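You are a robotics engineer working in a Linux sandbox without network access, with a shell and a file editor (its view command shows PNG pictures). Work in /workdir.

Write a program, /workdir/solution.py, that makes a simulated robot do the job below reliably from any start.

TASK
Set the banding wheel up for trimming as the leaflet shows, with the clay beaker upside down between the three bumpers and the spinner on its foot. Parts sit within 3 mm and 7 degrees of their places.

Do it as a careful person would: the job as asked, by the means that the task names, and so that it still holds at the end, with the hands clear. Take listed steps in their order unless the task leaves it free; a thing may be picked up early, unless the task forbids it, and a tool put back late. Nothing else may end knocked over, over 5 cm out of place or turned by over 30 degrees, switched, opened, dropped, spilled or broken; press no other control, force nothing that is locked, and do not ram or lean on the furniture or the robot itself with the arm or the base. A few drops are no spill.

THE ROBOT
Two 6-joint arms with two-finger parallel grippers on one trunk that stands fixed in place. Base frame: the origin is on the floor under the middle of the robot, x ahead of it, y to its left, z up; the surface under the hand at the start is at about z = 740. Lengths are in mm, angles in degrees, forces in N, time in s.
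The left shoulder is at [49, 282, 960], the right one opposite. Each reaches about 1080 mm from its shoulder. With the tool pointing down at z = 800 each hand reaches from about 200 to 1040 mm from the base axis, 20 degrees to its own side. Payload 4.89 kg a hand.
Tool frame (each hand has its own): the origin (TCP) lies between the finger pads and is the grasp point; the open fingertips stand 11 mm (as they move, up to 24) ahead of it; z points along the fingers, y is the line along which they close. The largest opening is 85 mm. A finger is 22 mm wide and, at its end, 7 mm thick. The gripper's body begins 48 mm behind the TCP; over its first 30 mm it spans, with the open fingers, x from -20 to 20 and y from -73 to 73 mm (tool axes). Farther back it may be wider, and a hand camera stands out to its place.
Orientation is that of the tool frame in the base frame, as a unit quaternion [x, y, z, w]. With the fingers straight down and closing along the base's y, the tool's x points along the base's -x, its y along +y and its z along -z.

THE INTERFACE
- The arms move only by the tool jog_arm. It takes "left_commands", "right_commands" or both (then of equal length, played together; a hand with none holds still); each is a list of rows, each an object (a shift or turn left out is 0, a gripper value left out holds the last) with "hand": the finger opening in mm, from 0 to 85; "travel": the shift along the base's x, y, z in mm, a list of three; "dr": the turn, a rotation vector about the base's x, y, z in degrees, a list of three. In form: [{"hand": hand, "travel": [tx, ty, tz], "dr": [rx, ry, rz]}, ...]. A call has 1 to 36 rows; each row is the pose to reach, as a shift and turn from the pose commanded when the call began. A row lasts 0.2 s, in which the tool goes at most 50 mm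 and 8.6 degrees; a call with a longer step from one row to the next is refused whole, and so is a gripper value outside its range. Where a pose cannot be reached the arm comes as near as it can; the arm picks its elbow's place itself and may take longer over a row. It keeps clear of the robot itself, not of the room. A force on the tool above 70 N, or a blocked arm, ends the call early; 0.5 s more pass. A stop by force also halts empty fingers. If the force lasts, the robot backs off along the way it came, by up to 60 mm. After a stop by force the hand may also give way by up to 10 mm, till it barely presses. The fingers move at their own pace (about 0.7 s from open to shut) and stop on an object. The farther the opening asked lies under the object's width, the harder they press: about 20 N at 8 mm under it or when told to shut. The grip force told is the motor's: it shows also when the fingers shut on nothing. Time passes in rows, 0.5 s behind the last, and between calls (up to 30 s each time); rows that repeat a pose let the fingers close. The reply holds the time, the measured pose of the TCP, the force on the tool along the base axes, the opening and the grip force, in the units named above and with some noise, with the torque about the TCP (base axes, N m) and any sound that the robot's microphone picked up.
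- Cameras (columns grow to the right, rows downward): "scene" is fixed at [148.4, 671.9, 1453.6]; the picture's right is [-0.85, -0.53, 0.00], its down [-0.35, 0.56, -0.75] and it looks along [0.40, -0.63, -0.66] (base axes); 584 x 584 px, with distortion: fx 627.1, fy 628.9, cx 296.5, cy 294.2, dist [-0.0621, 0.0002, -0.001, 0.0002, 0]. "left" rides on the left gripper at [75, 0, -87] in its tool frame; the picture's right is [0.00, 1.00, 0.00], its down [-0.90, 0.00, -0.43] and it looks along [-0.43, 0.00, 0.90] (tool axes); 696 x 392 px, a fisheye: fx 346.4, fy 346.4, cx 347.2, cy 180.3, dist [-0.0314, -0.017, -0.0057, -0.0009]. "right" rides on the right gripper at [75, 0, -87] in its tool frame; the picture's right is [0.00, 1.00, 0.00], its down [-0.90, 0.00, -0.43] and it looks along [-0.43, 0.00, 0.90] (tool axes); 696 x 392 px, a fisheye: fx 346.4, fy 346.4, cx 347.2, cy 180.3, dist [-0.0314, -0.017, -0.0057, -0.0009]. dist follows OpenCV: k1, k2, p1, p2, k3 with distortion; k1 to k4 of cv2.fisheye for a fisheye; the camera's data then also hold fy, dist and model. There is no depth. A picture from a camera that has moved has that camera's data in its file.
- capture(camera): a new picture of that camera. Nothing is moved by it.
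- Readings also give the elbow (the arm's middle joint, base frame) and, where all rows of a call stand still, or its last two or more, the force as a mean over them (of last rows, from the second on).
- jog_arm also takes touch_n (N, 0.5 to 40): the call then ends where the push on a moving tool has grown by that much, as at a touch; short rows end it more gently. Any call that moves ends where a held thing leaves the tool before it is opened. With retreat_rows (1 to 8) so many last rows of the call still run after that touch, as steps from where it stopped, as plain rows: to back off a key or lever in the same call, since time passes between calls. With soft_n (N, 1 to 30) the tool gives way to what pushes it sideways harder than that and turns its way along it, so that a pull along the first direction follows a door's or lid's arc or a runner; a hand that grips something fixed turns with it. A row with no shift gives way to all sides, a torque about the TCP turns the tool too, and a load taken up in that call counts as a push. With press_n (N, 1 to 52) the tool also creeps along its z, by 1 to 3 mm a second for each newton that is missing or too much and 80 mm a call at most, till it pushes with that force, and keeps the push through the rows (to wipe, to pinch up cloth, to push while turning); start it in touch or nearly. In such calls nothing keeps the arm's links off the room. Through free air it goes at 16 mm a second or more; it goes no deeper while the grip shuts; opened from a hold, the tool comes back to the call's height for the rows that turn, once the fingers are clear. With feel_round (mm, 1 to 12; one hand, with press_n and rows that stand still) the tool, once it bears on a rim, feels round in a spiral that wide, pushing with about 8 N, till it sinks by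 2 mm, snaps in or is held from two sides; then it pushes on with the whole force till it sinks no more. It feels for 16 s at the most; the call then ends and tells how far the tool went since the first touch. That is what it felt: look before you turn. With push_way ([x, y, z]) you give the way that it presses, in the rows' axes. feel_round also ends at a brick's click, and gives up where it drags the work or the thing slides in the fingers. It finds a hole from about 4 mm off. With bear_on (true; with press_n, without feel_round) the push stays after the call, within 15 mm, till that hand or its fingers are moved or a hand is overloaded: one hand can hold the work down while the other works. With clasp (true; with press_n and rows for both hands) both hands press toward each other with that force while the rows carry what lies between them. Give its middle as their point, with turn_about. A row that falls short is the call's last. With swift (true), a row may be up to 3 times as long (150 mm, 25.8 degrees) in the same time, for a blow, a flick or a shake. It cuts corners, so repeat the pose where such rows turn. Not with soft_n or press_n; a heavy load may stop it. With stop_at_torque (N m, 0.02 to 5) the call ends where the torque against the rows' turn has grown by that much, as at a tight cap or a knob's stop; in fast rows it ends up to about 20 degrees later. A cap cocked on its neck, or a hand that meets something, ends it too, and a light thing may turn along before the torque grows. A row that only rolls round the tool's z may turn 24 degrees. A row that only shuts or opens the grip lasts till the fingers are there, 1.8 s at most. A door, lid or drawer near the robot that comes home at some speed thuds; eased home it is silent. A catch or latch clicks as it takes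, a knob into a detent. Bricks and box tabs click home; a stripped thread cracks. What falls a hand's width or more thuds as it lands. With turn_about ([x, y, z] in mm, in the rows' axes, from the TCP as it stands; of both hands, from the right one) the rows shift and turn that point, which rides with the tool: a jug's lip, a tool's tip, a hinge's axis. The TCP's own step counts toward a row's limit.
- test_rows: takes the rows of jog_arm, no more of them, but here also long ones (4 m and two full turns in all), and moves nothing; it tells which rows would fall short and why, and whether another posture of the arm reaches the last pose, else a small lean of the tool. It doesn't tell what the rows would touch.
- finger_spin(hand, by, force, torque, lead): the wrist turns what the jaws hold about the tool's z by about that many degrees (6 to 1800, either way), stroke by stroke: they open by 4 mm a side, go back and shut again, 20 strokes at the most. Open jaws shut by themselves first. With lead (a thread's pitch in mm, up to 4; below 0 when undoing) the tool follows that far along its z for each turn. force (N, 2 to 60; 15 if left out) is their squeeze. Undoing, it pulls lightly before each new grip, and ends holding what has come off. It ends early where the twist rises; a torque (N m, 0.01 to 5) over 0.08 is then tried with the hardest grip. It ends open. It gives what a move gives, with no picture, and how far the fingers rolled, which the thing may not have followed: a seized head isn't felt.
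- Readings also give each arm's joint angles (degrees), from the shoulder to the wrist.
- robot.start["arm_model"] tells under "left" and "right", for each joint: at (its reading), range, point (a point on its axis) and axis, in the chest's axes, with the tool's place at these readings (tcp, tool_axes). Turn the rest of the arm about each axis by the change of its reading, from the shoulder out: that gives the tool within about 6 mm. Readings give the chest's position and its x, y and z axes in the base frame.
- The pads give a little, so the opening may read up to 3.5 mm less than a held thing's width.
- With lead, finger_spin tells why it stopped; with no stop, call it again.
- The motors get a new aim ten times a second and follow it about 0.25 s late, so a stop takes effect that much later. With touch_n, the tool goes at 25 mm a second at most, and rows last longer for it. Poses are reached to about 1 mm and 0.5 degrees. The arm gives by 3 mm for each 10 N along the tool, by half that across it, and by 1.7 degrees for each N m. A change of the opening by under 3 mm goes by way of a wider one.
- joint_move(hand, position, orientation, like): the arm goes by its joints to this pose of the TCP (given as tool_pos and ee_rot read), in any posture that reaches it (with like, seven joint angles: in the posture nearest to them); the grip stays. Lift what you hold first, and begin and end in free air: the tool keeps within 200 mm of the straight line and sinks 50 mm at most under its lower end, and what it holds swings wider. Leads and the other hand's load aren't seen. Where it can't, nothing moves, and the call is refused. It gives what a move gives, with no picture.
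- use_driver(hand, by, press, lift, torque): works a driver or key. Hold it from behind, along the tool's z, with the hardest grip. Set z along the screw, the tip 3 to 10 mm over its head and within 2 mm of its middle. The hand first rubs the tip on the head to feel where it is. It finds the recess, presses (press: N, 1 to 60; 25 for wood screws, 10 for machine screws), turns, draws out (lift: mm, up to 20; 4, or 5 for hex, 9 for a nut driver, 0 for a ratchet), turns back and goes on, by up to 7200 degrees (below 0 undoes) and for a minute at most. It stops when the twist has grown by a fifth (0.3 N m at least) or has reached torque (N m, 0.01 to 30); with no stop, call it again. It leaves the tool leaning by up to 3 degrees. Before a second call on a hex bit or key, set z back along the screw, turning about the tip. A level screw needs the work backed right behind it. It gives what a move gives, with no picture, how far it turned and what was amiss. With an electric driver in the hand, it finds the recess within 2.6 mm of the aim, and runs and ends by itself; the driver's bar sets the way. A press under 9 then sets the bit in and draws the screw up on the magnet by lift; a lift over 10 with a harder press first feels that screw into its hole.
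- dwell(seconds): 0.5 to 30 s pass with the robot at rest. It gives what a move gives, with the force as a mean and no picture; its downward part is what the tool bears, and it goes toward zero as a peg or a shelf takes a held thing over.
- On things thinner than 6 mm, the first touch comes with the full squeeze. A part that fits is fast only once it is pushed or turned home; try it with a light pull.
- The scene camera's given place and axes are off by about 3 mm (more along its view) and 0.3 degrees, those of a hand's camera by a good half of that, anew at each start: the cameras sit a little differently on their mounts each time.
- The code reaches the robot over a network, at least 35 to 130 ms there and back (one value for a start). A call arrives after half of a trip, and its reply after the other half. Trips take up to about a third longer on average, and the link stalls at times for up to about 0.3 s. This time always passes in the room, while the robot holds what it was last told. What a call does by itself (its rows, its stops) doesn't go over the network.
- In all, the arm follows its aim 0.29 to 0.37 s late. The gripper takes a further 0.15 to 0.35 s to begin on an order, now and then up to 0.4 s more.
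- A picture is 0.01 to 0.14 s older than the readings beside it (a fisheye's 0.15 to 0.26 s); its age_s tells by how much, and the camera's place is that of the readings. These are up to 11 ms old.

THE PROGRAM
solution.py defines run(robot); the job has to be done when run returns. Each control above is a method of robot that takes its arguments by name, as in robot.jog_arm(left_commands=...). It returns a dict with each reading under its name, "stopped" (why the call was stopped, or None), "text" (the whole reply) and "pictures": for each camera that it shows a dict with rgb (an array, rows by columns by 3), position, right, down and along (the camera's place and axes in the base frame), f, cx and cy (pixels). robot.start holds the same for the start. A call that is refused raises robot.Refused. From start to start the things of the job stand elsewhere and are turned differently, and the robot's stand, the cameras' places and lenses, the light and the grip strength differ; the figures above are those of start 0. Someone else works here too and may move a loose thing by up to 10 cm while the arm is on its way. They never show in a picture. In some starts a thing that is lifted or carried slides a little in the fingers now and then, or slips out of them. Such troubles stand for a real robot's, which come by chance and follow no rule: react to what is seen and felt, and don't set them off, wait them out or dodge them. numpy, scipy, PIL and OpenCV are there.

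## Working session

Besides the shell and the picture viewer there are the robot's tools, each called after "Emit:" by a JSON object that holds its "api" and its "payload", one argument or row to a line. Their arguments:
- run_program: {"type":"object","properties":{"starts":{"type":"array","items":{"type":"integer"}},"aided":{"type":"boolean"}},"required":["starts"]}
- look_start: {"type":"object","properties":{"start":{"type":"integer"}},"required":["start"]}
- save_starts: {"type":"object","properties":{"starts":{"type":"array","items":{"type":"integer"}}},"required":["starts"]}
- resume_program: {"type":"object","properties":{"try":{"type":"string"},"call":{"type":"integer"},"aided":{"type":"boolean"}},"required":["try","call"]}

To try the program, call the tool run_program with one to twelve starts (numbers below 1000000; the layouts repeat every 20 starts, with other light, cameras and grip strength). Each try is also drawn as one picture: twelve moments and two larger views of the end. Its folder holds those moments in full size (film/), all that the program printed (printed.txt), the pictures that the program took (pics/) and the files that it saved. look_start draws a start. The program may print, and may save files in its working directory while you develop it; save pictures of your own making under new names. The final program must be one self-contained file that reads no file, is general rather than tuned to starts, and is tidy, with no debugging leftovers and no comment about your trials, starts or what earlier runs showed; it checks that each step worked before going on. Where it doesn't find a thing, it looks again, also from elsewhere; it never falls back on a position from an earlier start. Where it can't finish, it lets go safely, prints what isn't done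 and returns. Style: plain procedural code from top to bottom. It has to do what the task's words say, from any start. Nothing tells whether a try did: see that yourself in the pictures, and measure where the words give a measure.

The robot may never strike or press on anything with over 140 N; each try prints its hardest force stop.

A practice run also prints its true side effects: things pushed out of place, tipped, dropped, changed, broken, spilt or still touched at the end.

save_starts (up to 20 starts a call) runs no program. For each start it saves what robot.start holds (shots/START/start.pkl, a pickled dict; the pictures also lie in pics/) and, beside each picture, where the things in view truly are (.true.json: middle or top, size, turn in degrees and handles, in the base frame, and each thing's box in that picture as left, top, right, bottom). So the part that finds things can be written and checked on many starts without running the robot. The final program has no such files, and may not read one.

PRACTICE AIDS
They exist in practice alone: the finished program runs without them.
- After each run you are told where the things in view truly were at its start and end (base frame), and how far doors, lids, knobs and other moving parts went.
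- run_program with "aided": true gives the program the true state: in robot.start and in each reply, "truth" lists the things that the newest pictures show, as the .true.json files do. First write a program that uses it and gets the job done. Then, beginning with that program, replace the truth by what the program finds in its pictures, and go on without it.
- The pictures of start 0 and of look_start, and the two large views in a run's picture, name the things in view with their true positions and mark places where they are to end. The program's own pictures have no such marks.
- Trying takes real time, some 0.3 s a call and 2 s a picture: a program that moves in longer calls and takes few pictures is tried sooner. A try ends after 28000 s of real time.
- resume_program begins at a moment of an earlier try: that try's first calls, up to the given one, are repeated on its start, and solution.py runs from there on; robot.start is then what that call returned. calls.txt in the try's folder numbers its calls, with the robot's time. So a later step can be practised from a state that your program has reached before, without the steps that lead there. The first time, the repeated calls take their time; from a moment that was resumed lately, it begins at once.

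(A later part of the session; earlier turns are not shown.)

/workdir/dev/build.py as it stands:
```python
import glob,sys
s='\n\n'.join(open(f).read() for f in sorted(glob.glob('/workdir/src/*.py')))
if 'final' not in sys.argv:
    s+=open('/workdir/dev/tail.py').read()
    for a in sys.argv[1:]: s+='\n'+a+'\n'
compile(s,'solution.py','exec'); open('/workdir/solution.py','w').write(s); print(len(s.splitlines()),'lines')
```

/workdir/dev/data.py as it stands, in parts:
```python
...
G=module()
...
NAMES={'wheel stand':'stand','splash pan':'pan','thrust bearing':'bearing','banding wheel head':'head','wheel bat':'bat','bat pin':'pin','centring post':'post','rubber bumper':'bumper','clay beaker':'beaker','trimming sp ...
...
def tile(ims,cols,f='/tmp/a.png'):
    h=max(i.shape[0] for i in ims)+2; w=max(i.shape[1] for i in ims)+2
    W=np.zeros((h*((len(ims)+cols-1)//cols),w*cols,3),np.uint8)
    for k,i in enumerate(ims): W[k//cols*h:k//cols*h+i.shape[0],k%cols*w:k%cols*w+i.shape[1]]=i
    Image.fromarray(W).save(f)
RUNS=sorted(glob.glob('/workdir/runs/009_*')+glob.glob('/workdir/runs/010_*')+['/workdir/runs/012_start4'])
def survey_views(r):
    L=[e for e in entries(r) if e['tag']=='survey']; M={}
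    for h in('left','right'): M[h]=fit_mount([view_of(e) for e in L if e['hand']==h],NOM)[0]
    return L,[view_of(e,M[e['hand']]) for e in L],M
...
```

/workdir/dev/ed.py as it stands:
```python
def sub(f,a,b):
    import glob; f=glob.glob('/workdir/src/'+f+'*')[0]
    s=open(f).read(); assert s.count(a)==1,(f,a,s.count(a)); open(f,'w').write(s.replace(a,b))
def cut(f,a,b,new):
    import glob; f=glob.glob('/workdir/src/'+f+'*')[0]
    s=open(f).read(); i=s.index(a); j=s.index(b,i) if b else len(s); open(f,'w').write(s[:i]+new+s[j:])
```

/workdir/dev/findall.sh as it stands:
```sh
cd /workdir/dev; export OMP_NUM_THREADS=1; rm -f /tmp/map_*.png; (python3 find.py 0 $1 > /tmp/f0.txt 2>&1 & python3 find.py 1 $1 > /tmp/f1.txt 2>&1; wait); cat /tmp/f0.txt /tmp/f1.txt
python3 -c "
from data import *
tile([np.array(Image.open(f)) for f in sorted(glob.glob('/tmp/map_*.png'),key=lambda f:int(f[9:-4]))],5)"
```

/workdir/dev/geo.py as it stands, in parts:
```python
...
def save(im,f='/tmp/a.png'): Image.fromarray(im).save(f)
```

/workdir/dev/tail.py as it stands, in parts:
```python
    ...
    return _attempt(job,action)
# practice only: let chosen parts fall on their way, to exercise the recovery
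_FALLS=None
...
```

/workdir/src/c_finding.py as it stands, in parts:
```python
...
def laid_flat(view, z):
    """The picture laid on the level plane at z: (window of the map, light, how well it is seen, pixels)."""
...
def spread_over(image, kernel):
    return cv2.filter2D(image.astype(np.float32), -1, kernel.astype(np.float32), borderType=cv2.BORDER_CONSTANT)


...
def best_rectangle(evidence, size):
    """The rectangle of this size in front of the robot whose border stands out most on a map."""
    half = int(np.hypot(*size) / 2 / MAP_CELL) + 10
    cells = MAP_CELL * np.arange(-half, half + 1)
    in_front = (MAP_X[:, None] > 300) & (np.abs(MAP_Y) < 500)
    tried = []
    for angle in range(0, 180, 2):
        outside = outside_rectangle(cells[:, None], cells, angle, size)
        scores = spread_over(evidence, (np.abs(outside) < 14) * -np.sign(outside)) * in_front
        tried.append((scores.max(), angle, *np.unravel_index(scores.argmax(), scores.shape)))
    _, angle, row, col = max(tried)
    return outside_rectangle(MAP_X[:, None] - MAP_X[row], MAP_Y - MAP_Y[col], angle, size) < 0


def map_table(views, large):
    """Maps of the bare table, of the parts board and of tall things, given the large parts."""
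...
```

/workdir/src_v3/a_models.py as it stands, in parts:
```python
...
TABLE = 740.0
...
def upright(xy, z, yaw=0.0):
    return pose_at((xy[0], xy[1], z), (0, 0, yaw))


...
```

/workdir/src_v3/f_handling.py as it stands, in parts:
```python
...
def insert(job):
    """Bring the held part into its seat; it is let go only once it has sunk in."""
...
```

View /tmp/a.png

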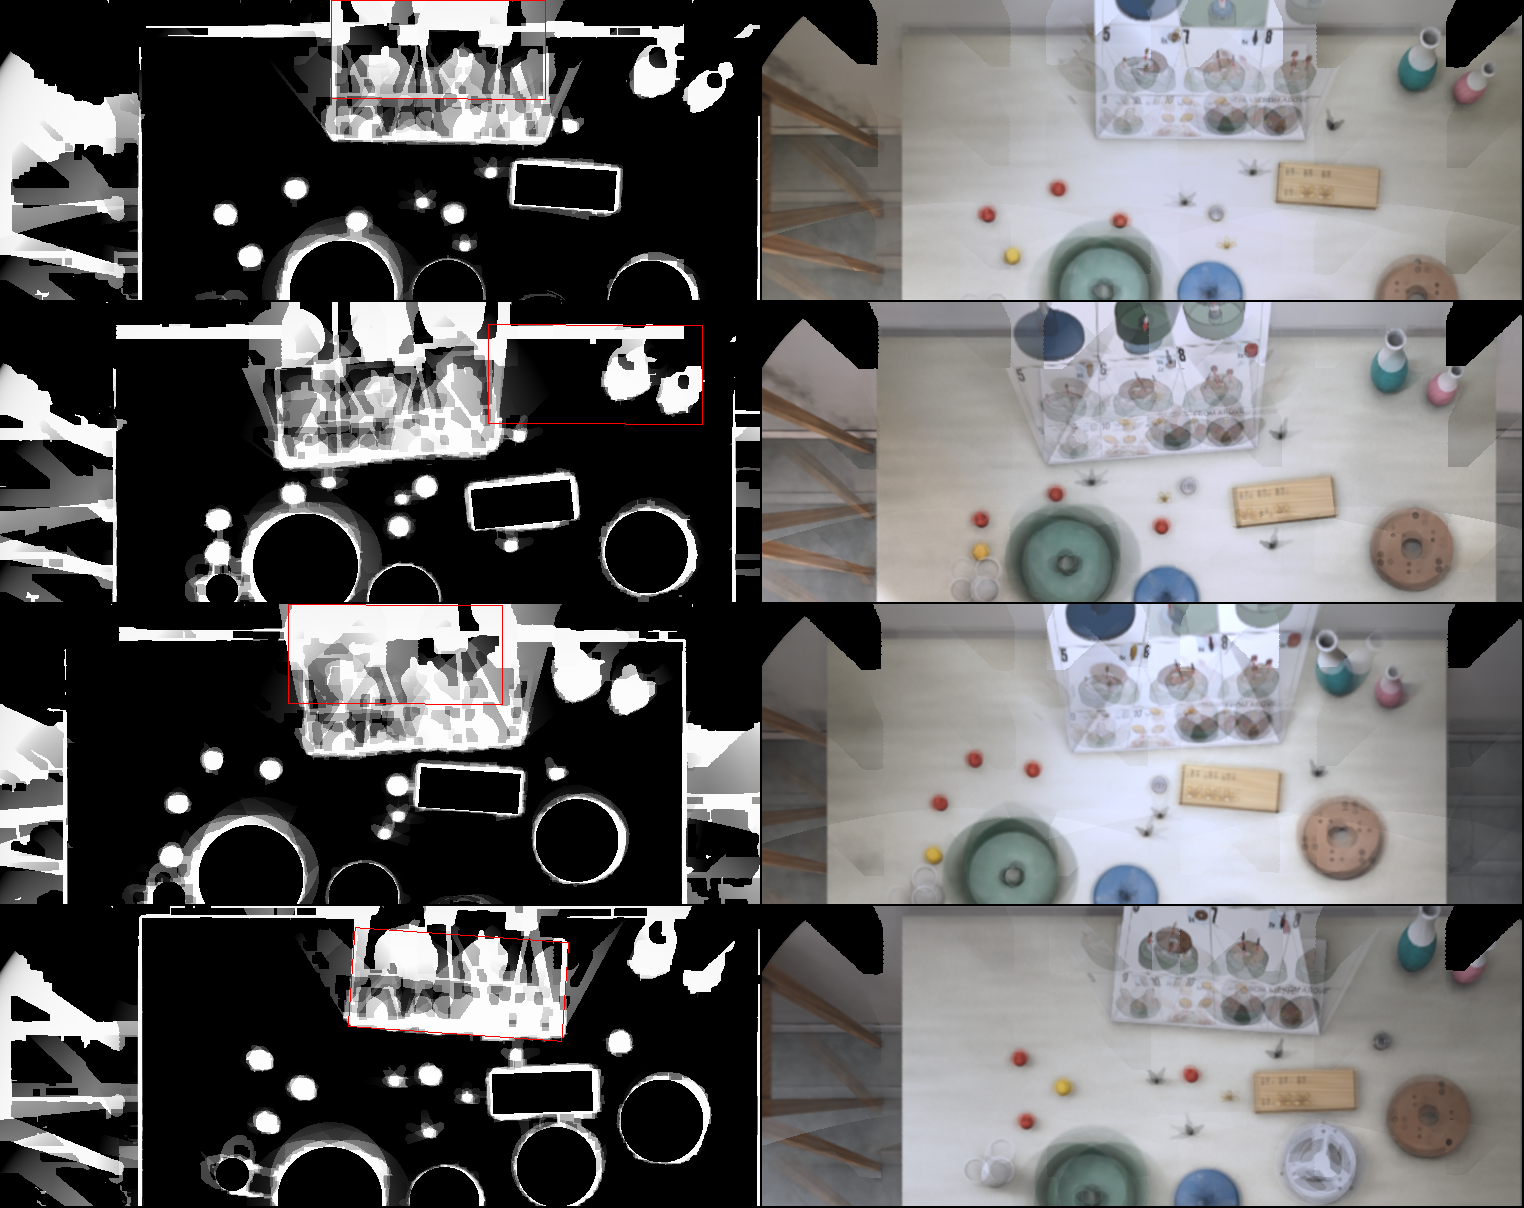

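```bash
cd /workdir && python3 - <<'E'
import sys; sys.path.insert(0,'dev')
from ed import *
sub('c','''    """The rectangle of this size in front of the robot whose border stands out most on a map."""''','''    """The rectangle of this size in front of the robot that stands out most on a map, along its near half."""''')
sub('c','''        scores = spread_over(evidence, (np.abs(outside) < 14) * -np.sign(outside)) * in_front
''','''        inside, around = outside < 0, (np.abs(outside - 8) < 8) & (cells[:, None] < 0)
        scores = spread_over(evidence, inside / inside.sum() - around / around.sum()) * in_front
''')
E
cd dev; cat > t.py <<'E'
from data import *
cv2.setNumThreads(1)
k=int(sys.argv[1])
RS=sorted(glob.glob('/workdir/runs/020_*'))+RUNS
for i,r in list(enumerate(RS))[k::2]:
    L,V,M=survey_views(r); V=V[:12]
    ev=[]
    f=G['best_rectangle']
    def g(e,size):
        r=f(e,size); ev.append((e,r)); return r
    G['best_rectangle']=g
    large=[]
    for t in {t['name']:t for e in L[:12] for t in e['truth']}.values():
        if NAMES.get(t['name']) in ('stand','pan','head','bat','beaker'): large.append({'name':NAMES[t['name']],'pose':upright(t['centre'],740)})
    map_table(V,large); G['best_rectangle']=f
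    e,r=ev[1]
    acc=np.zeros(e.shape+(3,)); w=np.zeros(e.shape)
    for v in V:
        win,light,weight,uv=laid_flat(v,TABLE); acc[win]+=weight[...,None]*np.sqrt(light); w[win]+=weight
    im=np.clip(180*acc/(w[...,None]+1e-3),0,255).astype(np.uint8)
    for e,r in ev: im[r^ndimage.binary_erosion(r,iterations=2)]=(255,0,0)
    Image.fromarray(cv2.resize(im[::-1,::-1][:280,160:-80],None,fx=.6,fy=.6,interpolation=cv2.INTER_AREA)).save('/tmp/lm_%02d.png'%i)
E
rm -f /tmp/lm_*; export OMP_NUM_THREADS=1; python3 t.py 0 & python3 t.py 1; wait; python3 -c "
from data import *
tile([np.array(Image.open(f)) for f in sorted(glob.glob('/tmp/lm_*.png'))],6)"
```

```text
(no output)
```

View /tmp/a.png

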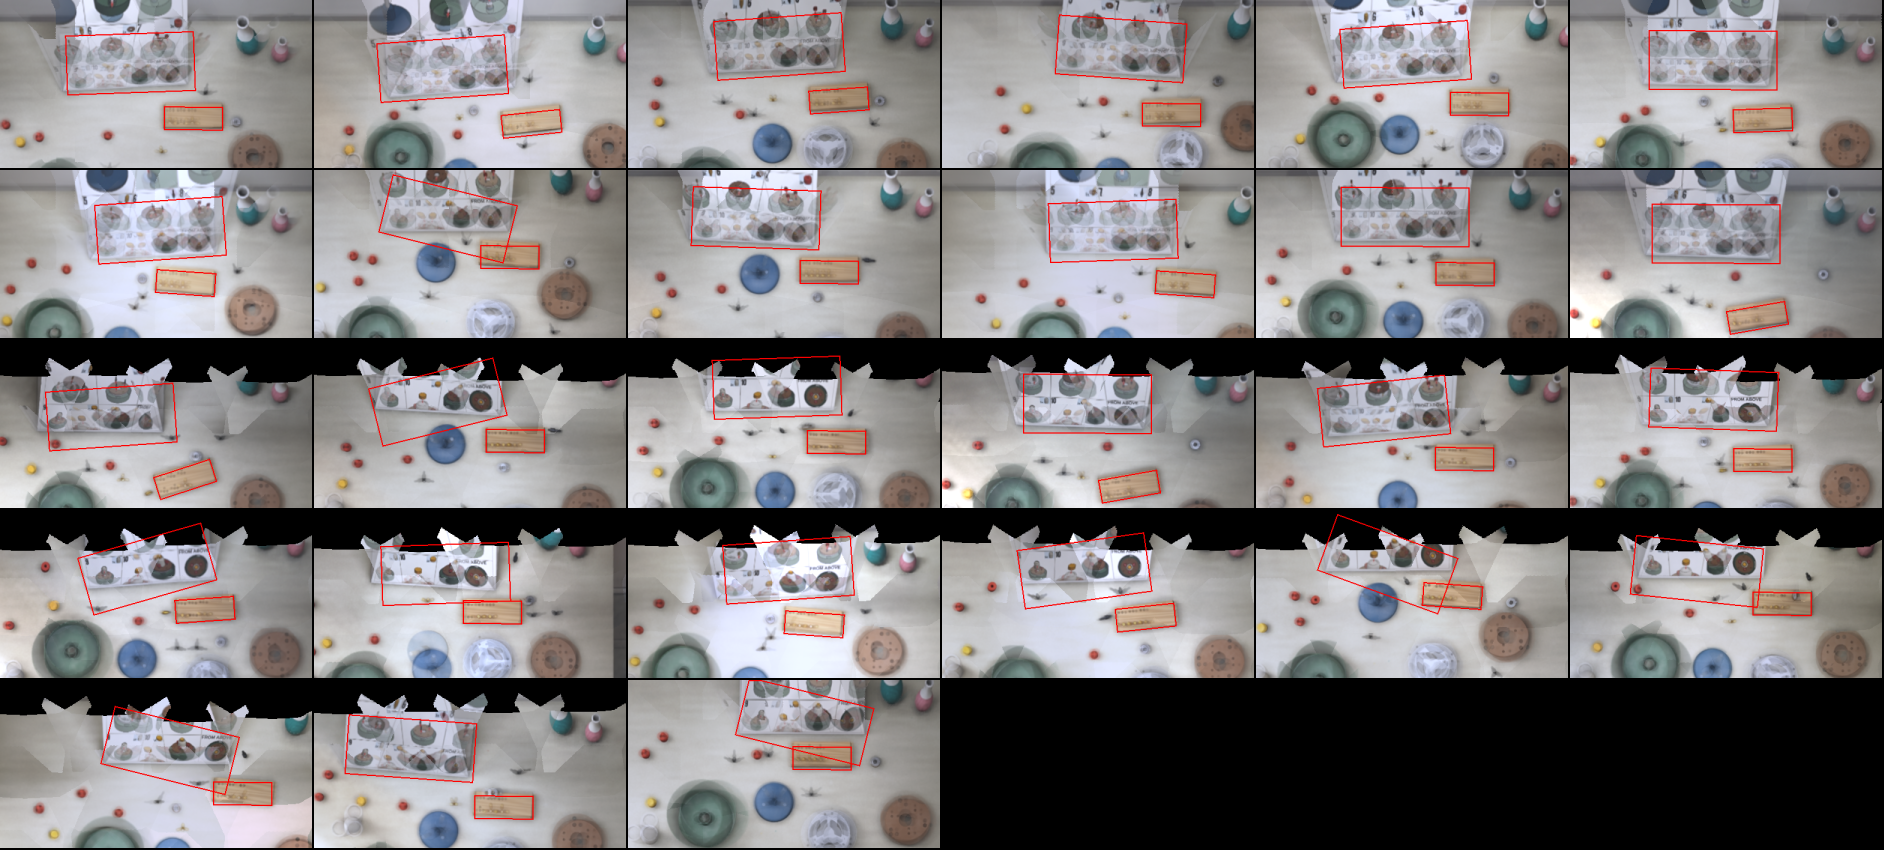

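```bash
cd /workdir && python3 - <<'E'
import sys; sys.path.insert(0,'dev')
from ed import *
sub('c','''        inside, around = outside < 0, (np.abs(outside - 8) < 8) & (cells[:, None] < 0)
        scores = spread_over(evidence, inside / inside.sum() - around / around.sum()) * in_front
''','''        border = (np.abs(outside) < 14) * (cells[:, None] < 0) * -np.sign(outside)
        scores = spread_over(evidence, border + 0.06 * (outside < 0)) * in_front
''')
E
cd dev; rm -f /tmp/lm_*; export OMP_NUM_THREADS=1; python3 t.py 0 & python3 t.py 1; wait; python3 -c "
from data import *
tile([np.array(Image.open(f)) for f in sorted(glob.glob('/tmp/lm_*.png'))],6)"
```

```text
(no output)
```

View /tmp/a.png

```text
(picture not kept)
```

```bash
cd /workdir && grep -n -A12 "^def best_rectangle" src/c_finding.py && bash dev/findall.sh 020 2>&1 | tail -14 && python3 dev/build.py "_LIMIT=2200" "_FALLS=lambda rng:[(n,float(rng.choice([0.3,0.6,0.8,0.9,1.0]))) for n in [*rng.choice(['bearing','head','bat','pan'],1),*rng.choice(['pin','post','bumper'],2,replace=False),*rng.choice(['spinner','beaker','none','none'],1)]]"
```

```text
112:def best_rectangle(evidence, size):
113-    """The rectangle of this size in front of the robot that stands out most on a map, along its near half."""
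114-    half = int(np.hypot(*size) / 2 / MAP_CELL) + 10
115-    cells = MAP_CELL * np.arange(-half, half + 1)
116-    in_front = (MAP_X[:, None] > 300) & (np.abs(MAP_Y) < 500)
117-    tried = []
118-    for angle in range(0, 180, 2):
119-        outside = outside_rectangle(cells[:, None], cells, angle, size)
120-        border = (np.abs(outside) < 14) * (cells[:, None] < 0) * -np.sign(outside)
121-        scores = spread_over(evidence, border + 0.06 * (outside < 0)) * in_front
122-        tried.append((scores.max(), angle, *np.unravel_index(scores.argmax(), scores.shape)))
123-    _, angle, row, col = max(tried)
124-    return outside_rectangle(MAP_X[:, None] - MAP_X[row], MAP_Y - MAP_Y[col], angle, size) < 0
_start1 26s  stan:79, pan:74, head:87, bat:88, beak:74, spin:93, bump:94,93,93, pin:87,85,84, post:88,87,81, bear:68,
start11 23s  stan:76, pan:74, head:87, bat:90, beak:82, spin:90, bump:94,93,93, pin:90,89,86, post:89,87,87, bear:74,
start13 23s  stan:79, pan:68, head:84, bat:90, beak:74, spin:78, bump:94,90,88, pin:91,90,84, post:87,87,83, bear:78,
start17 24s  stan:77, pan:64, head:81, bat:82, beak:68, spin:85, bump:93,90,86, pin:90,85,83, post:87,86,80, bear:83,
_start5 23s  stan:77, pan:75, head:84, bat:86, beak:79, spin:88, bump:94,93,91, pin:91,83,83, post:87,87,83, bear:77,
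_start7 42s  stan:65, pan:74, head:86, bat:87, beak:82, spin:90, bump:93,92,88, pin:85,79,72, post:88,78,72, bear:60,
start10 26s  stan:75, pan:71, head:87, bat:88, beak:85, spin:76, bump:94,92,88, pin:92,87,86, post:83,78,77, bear:81,
start12 24s  stan:75, pan:70, head:85, bat:87, beak:71, spin:90, bump:92,92,92, pin:87,85,83, post:89,89,87, bear:78,
start14 27s  stan:75, pan:74, head:88, bat:90, beak:83, spin:83, bump:92,91,88, pin:94,92,85, post:88,88,88, bear:79,
start19 24s  stan:79, pan:71, head:88, bat:92, beak:75, spin:91, bump:92,92,91, pin:94,92,90, post:90,89,83, bear:73,
_start6 39s  stan:72, pan:60, head:71, bat:89, beak:64, spin:80, bump:92,88,88, pin:94,90,84, post:84,82,80, bear:72,
_start8 43s  stan:75, pan:73, head:79, bat:85, beak:62, spin:73, bump:94,91,90, pin:84,78,73, post:85,84,84, bear:61,
1695 lines
```

```bash
cd /workdir && python3 - <<'E'
s=open('dev/tail.py').read()
s=s[:s.index('# practice only: let chosen parts fall')]
open('dev/tail.py','w').write(s)
E
python3 dev/build.py "_LIMIT=2200"; grep -c FALL solution.py
```

```text
1669 lines
0
```

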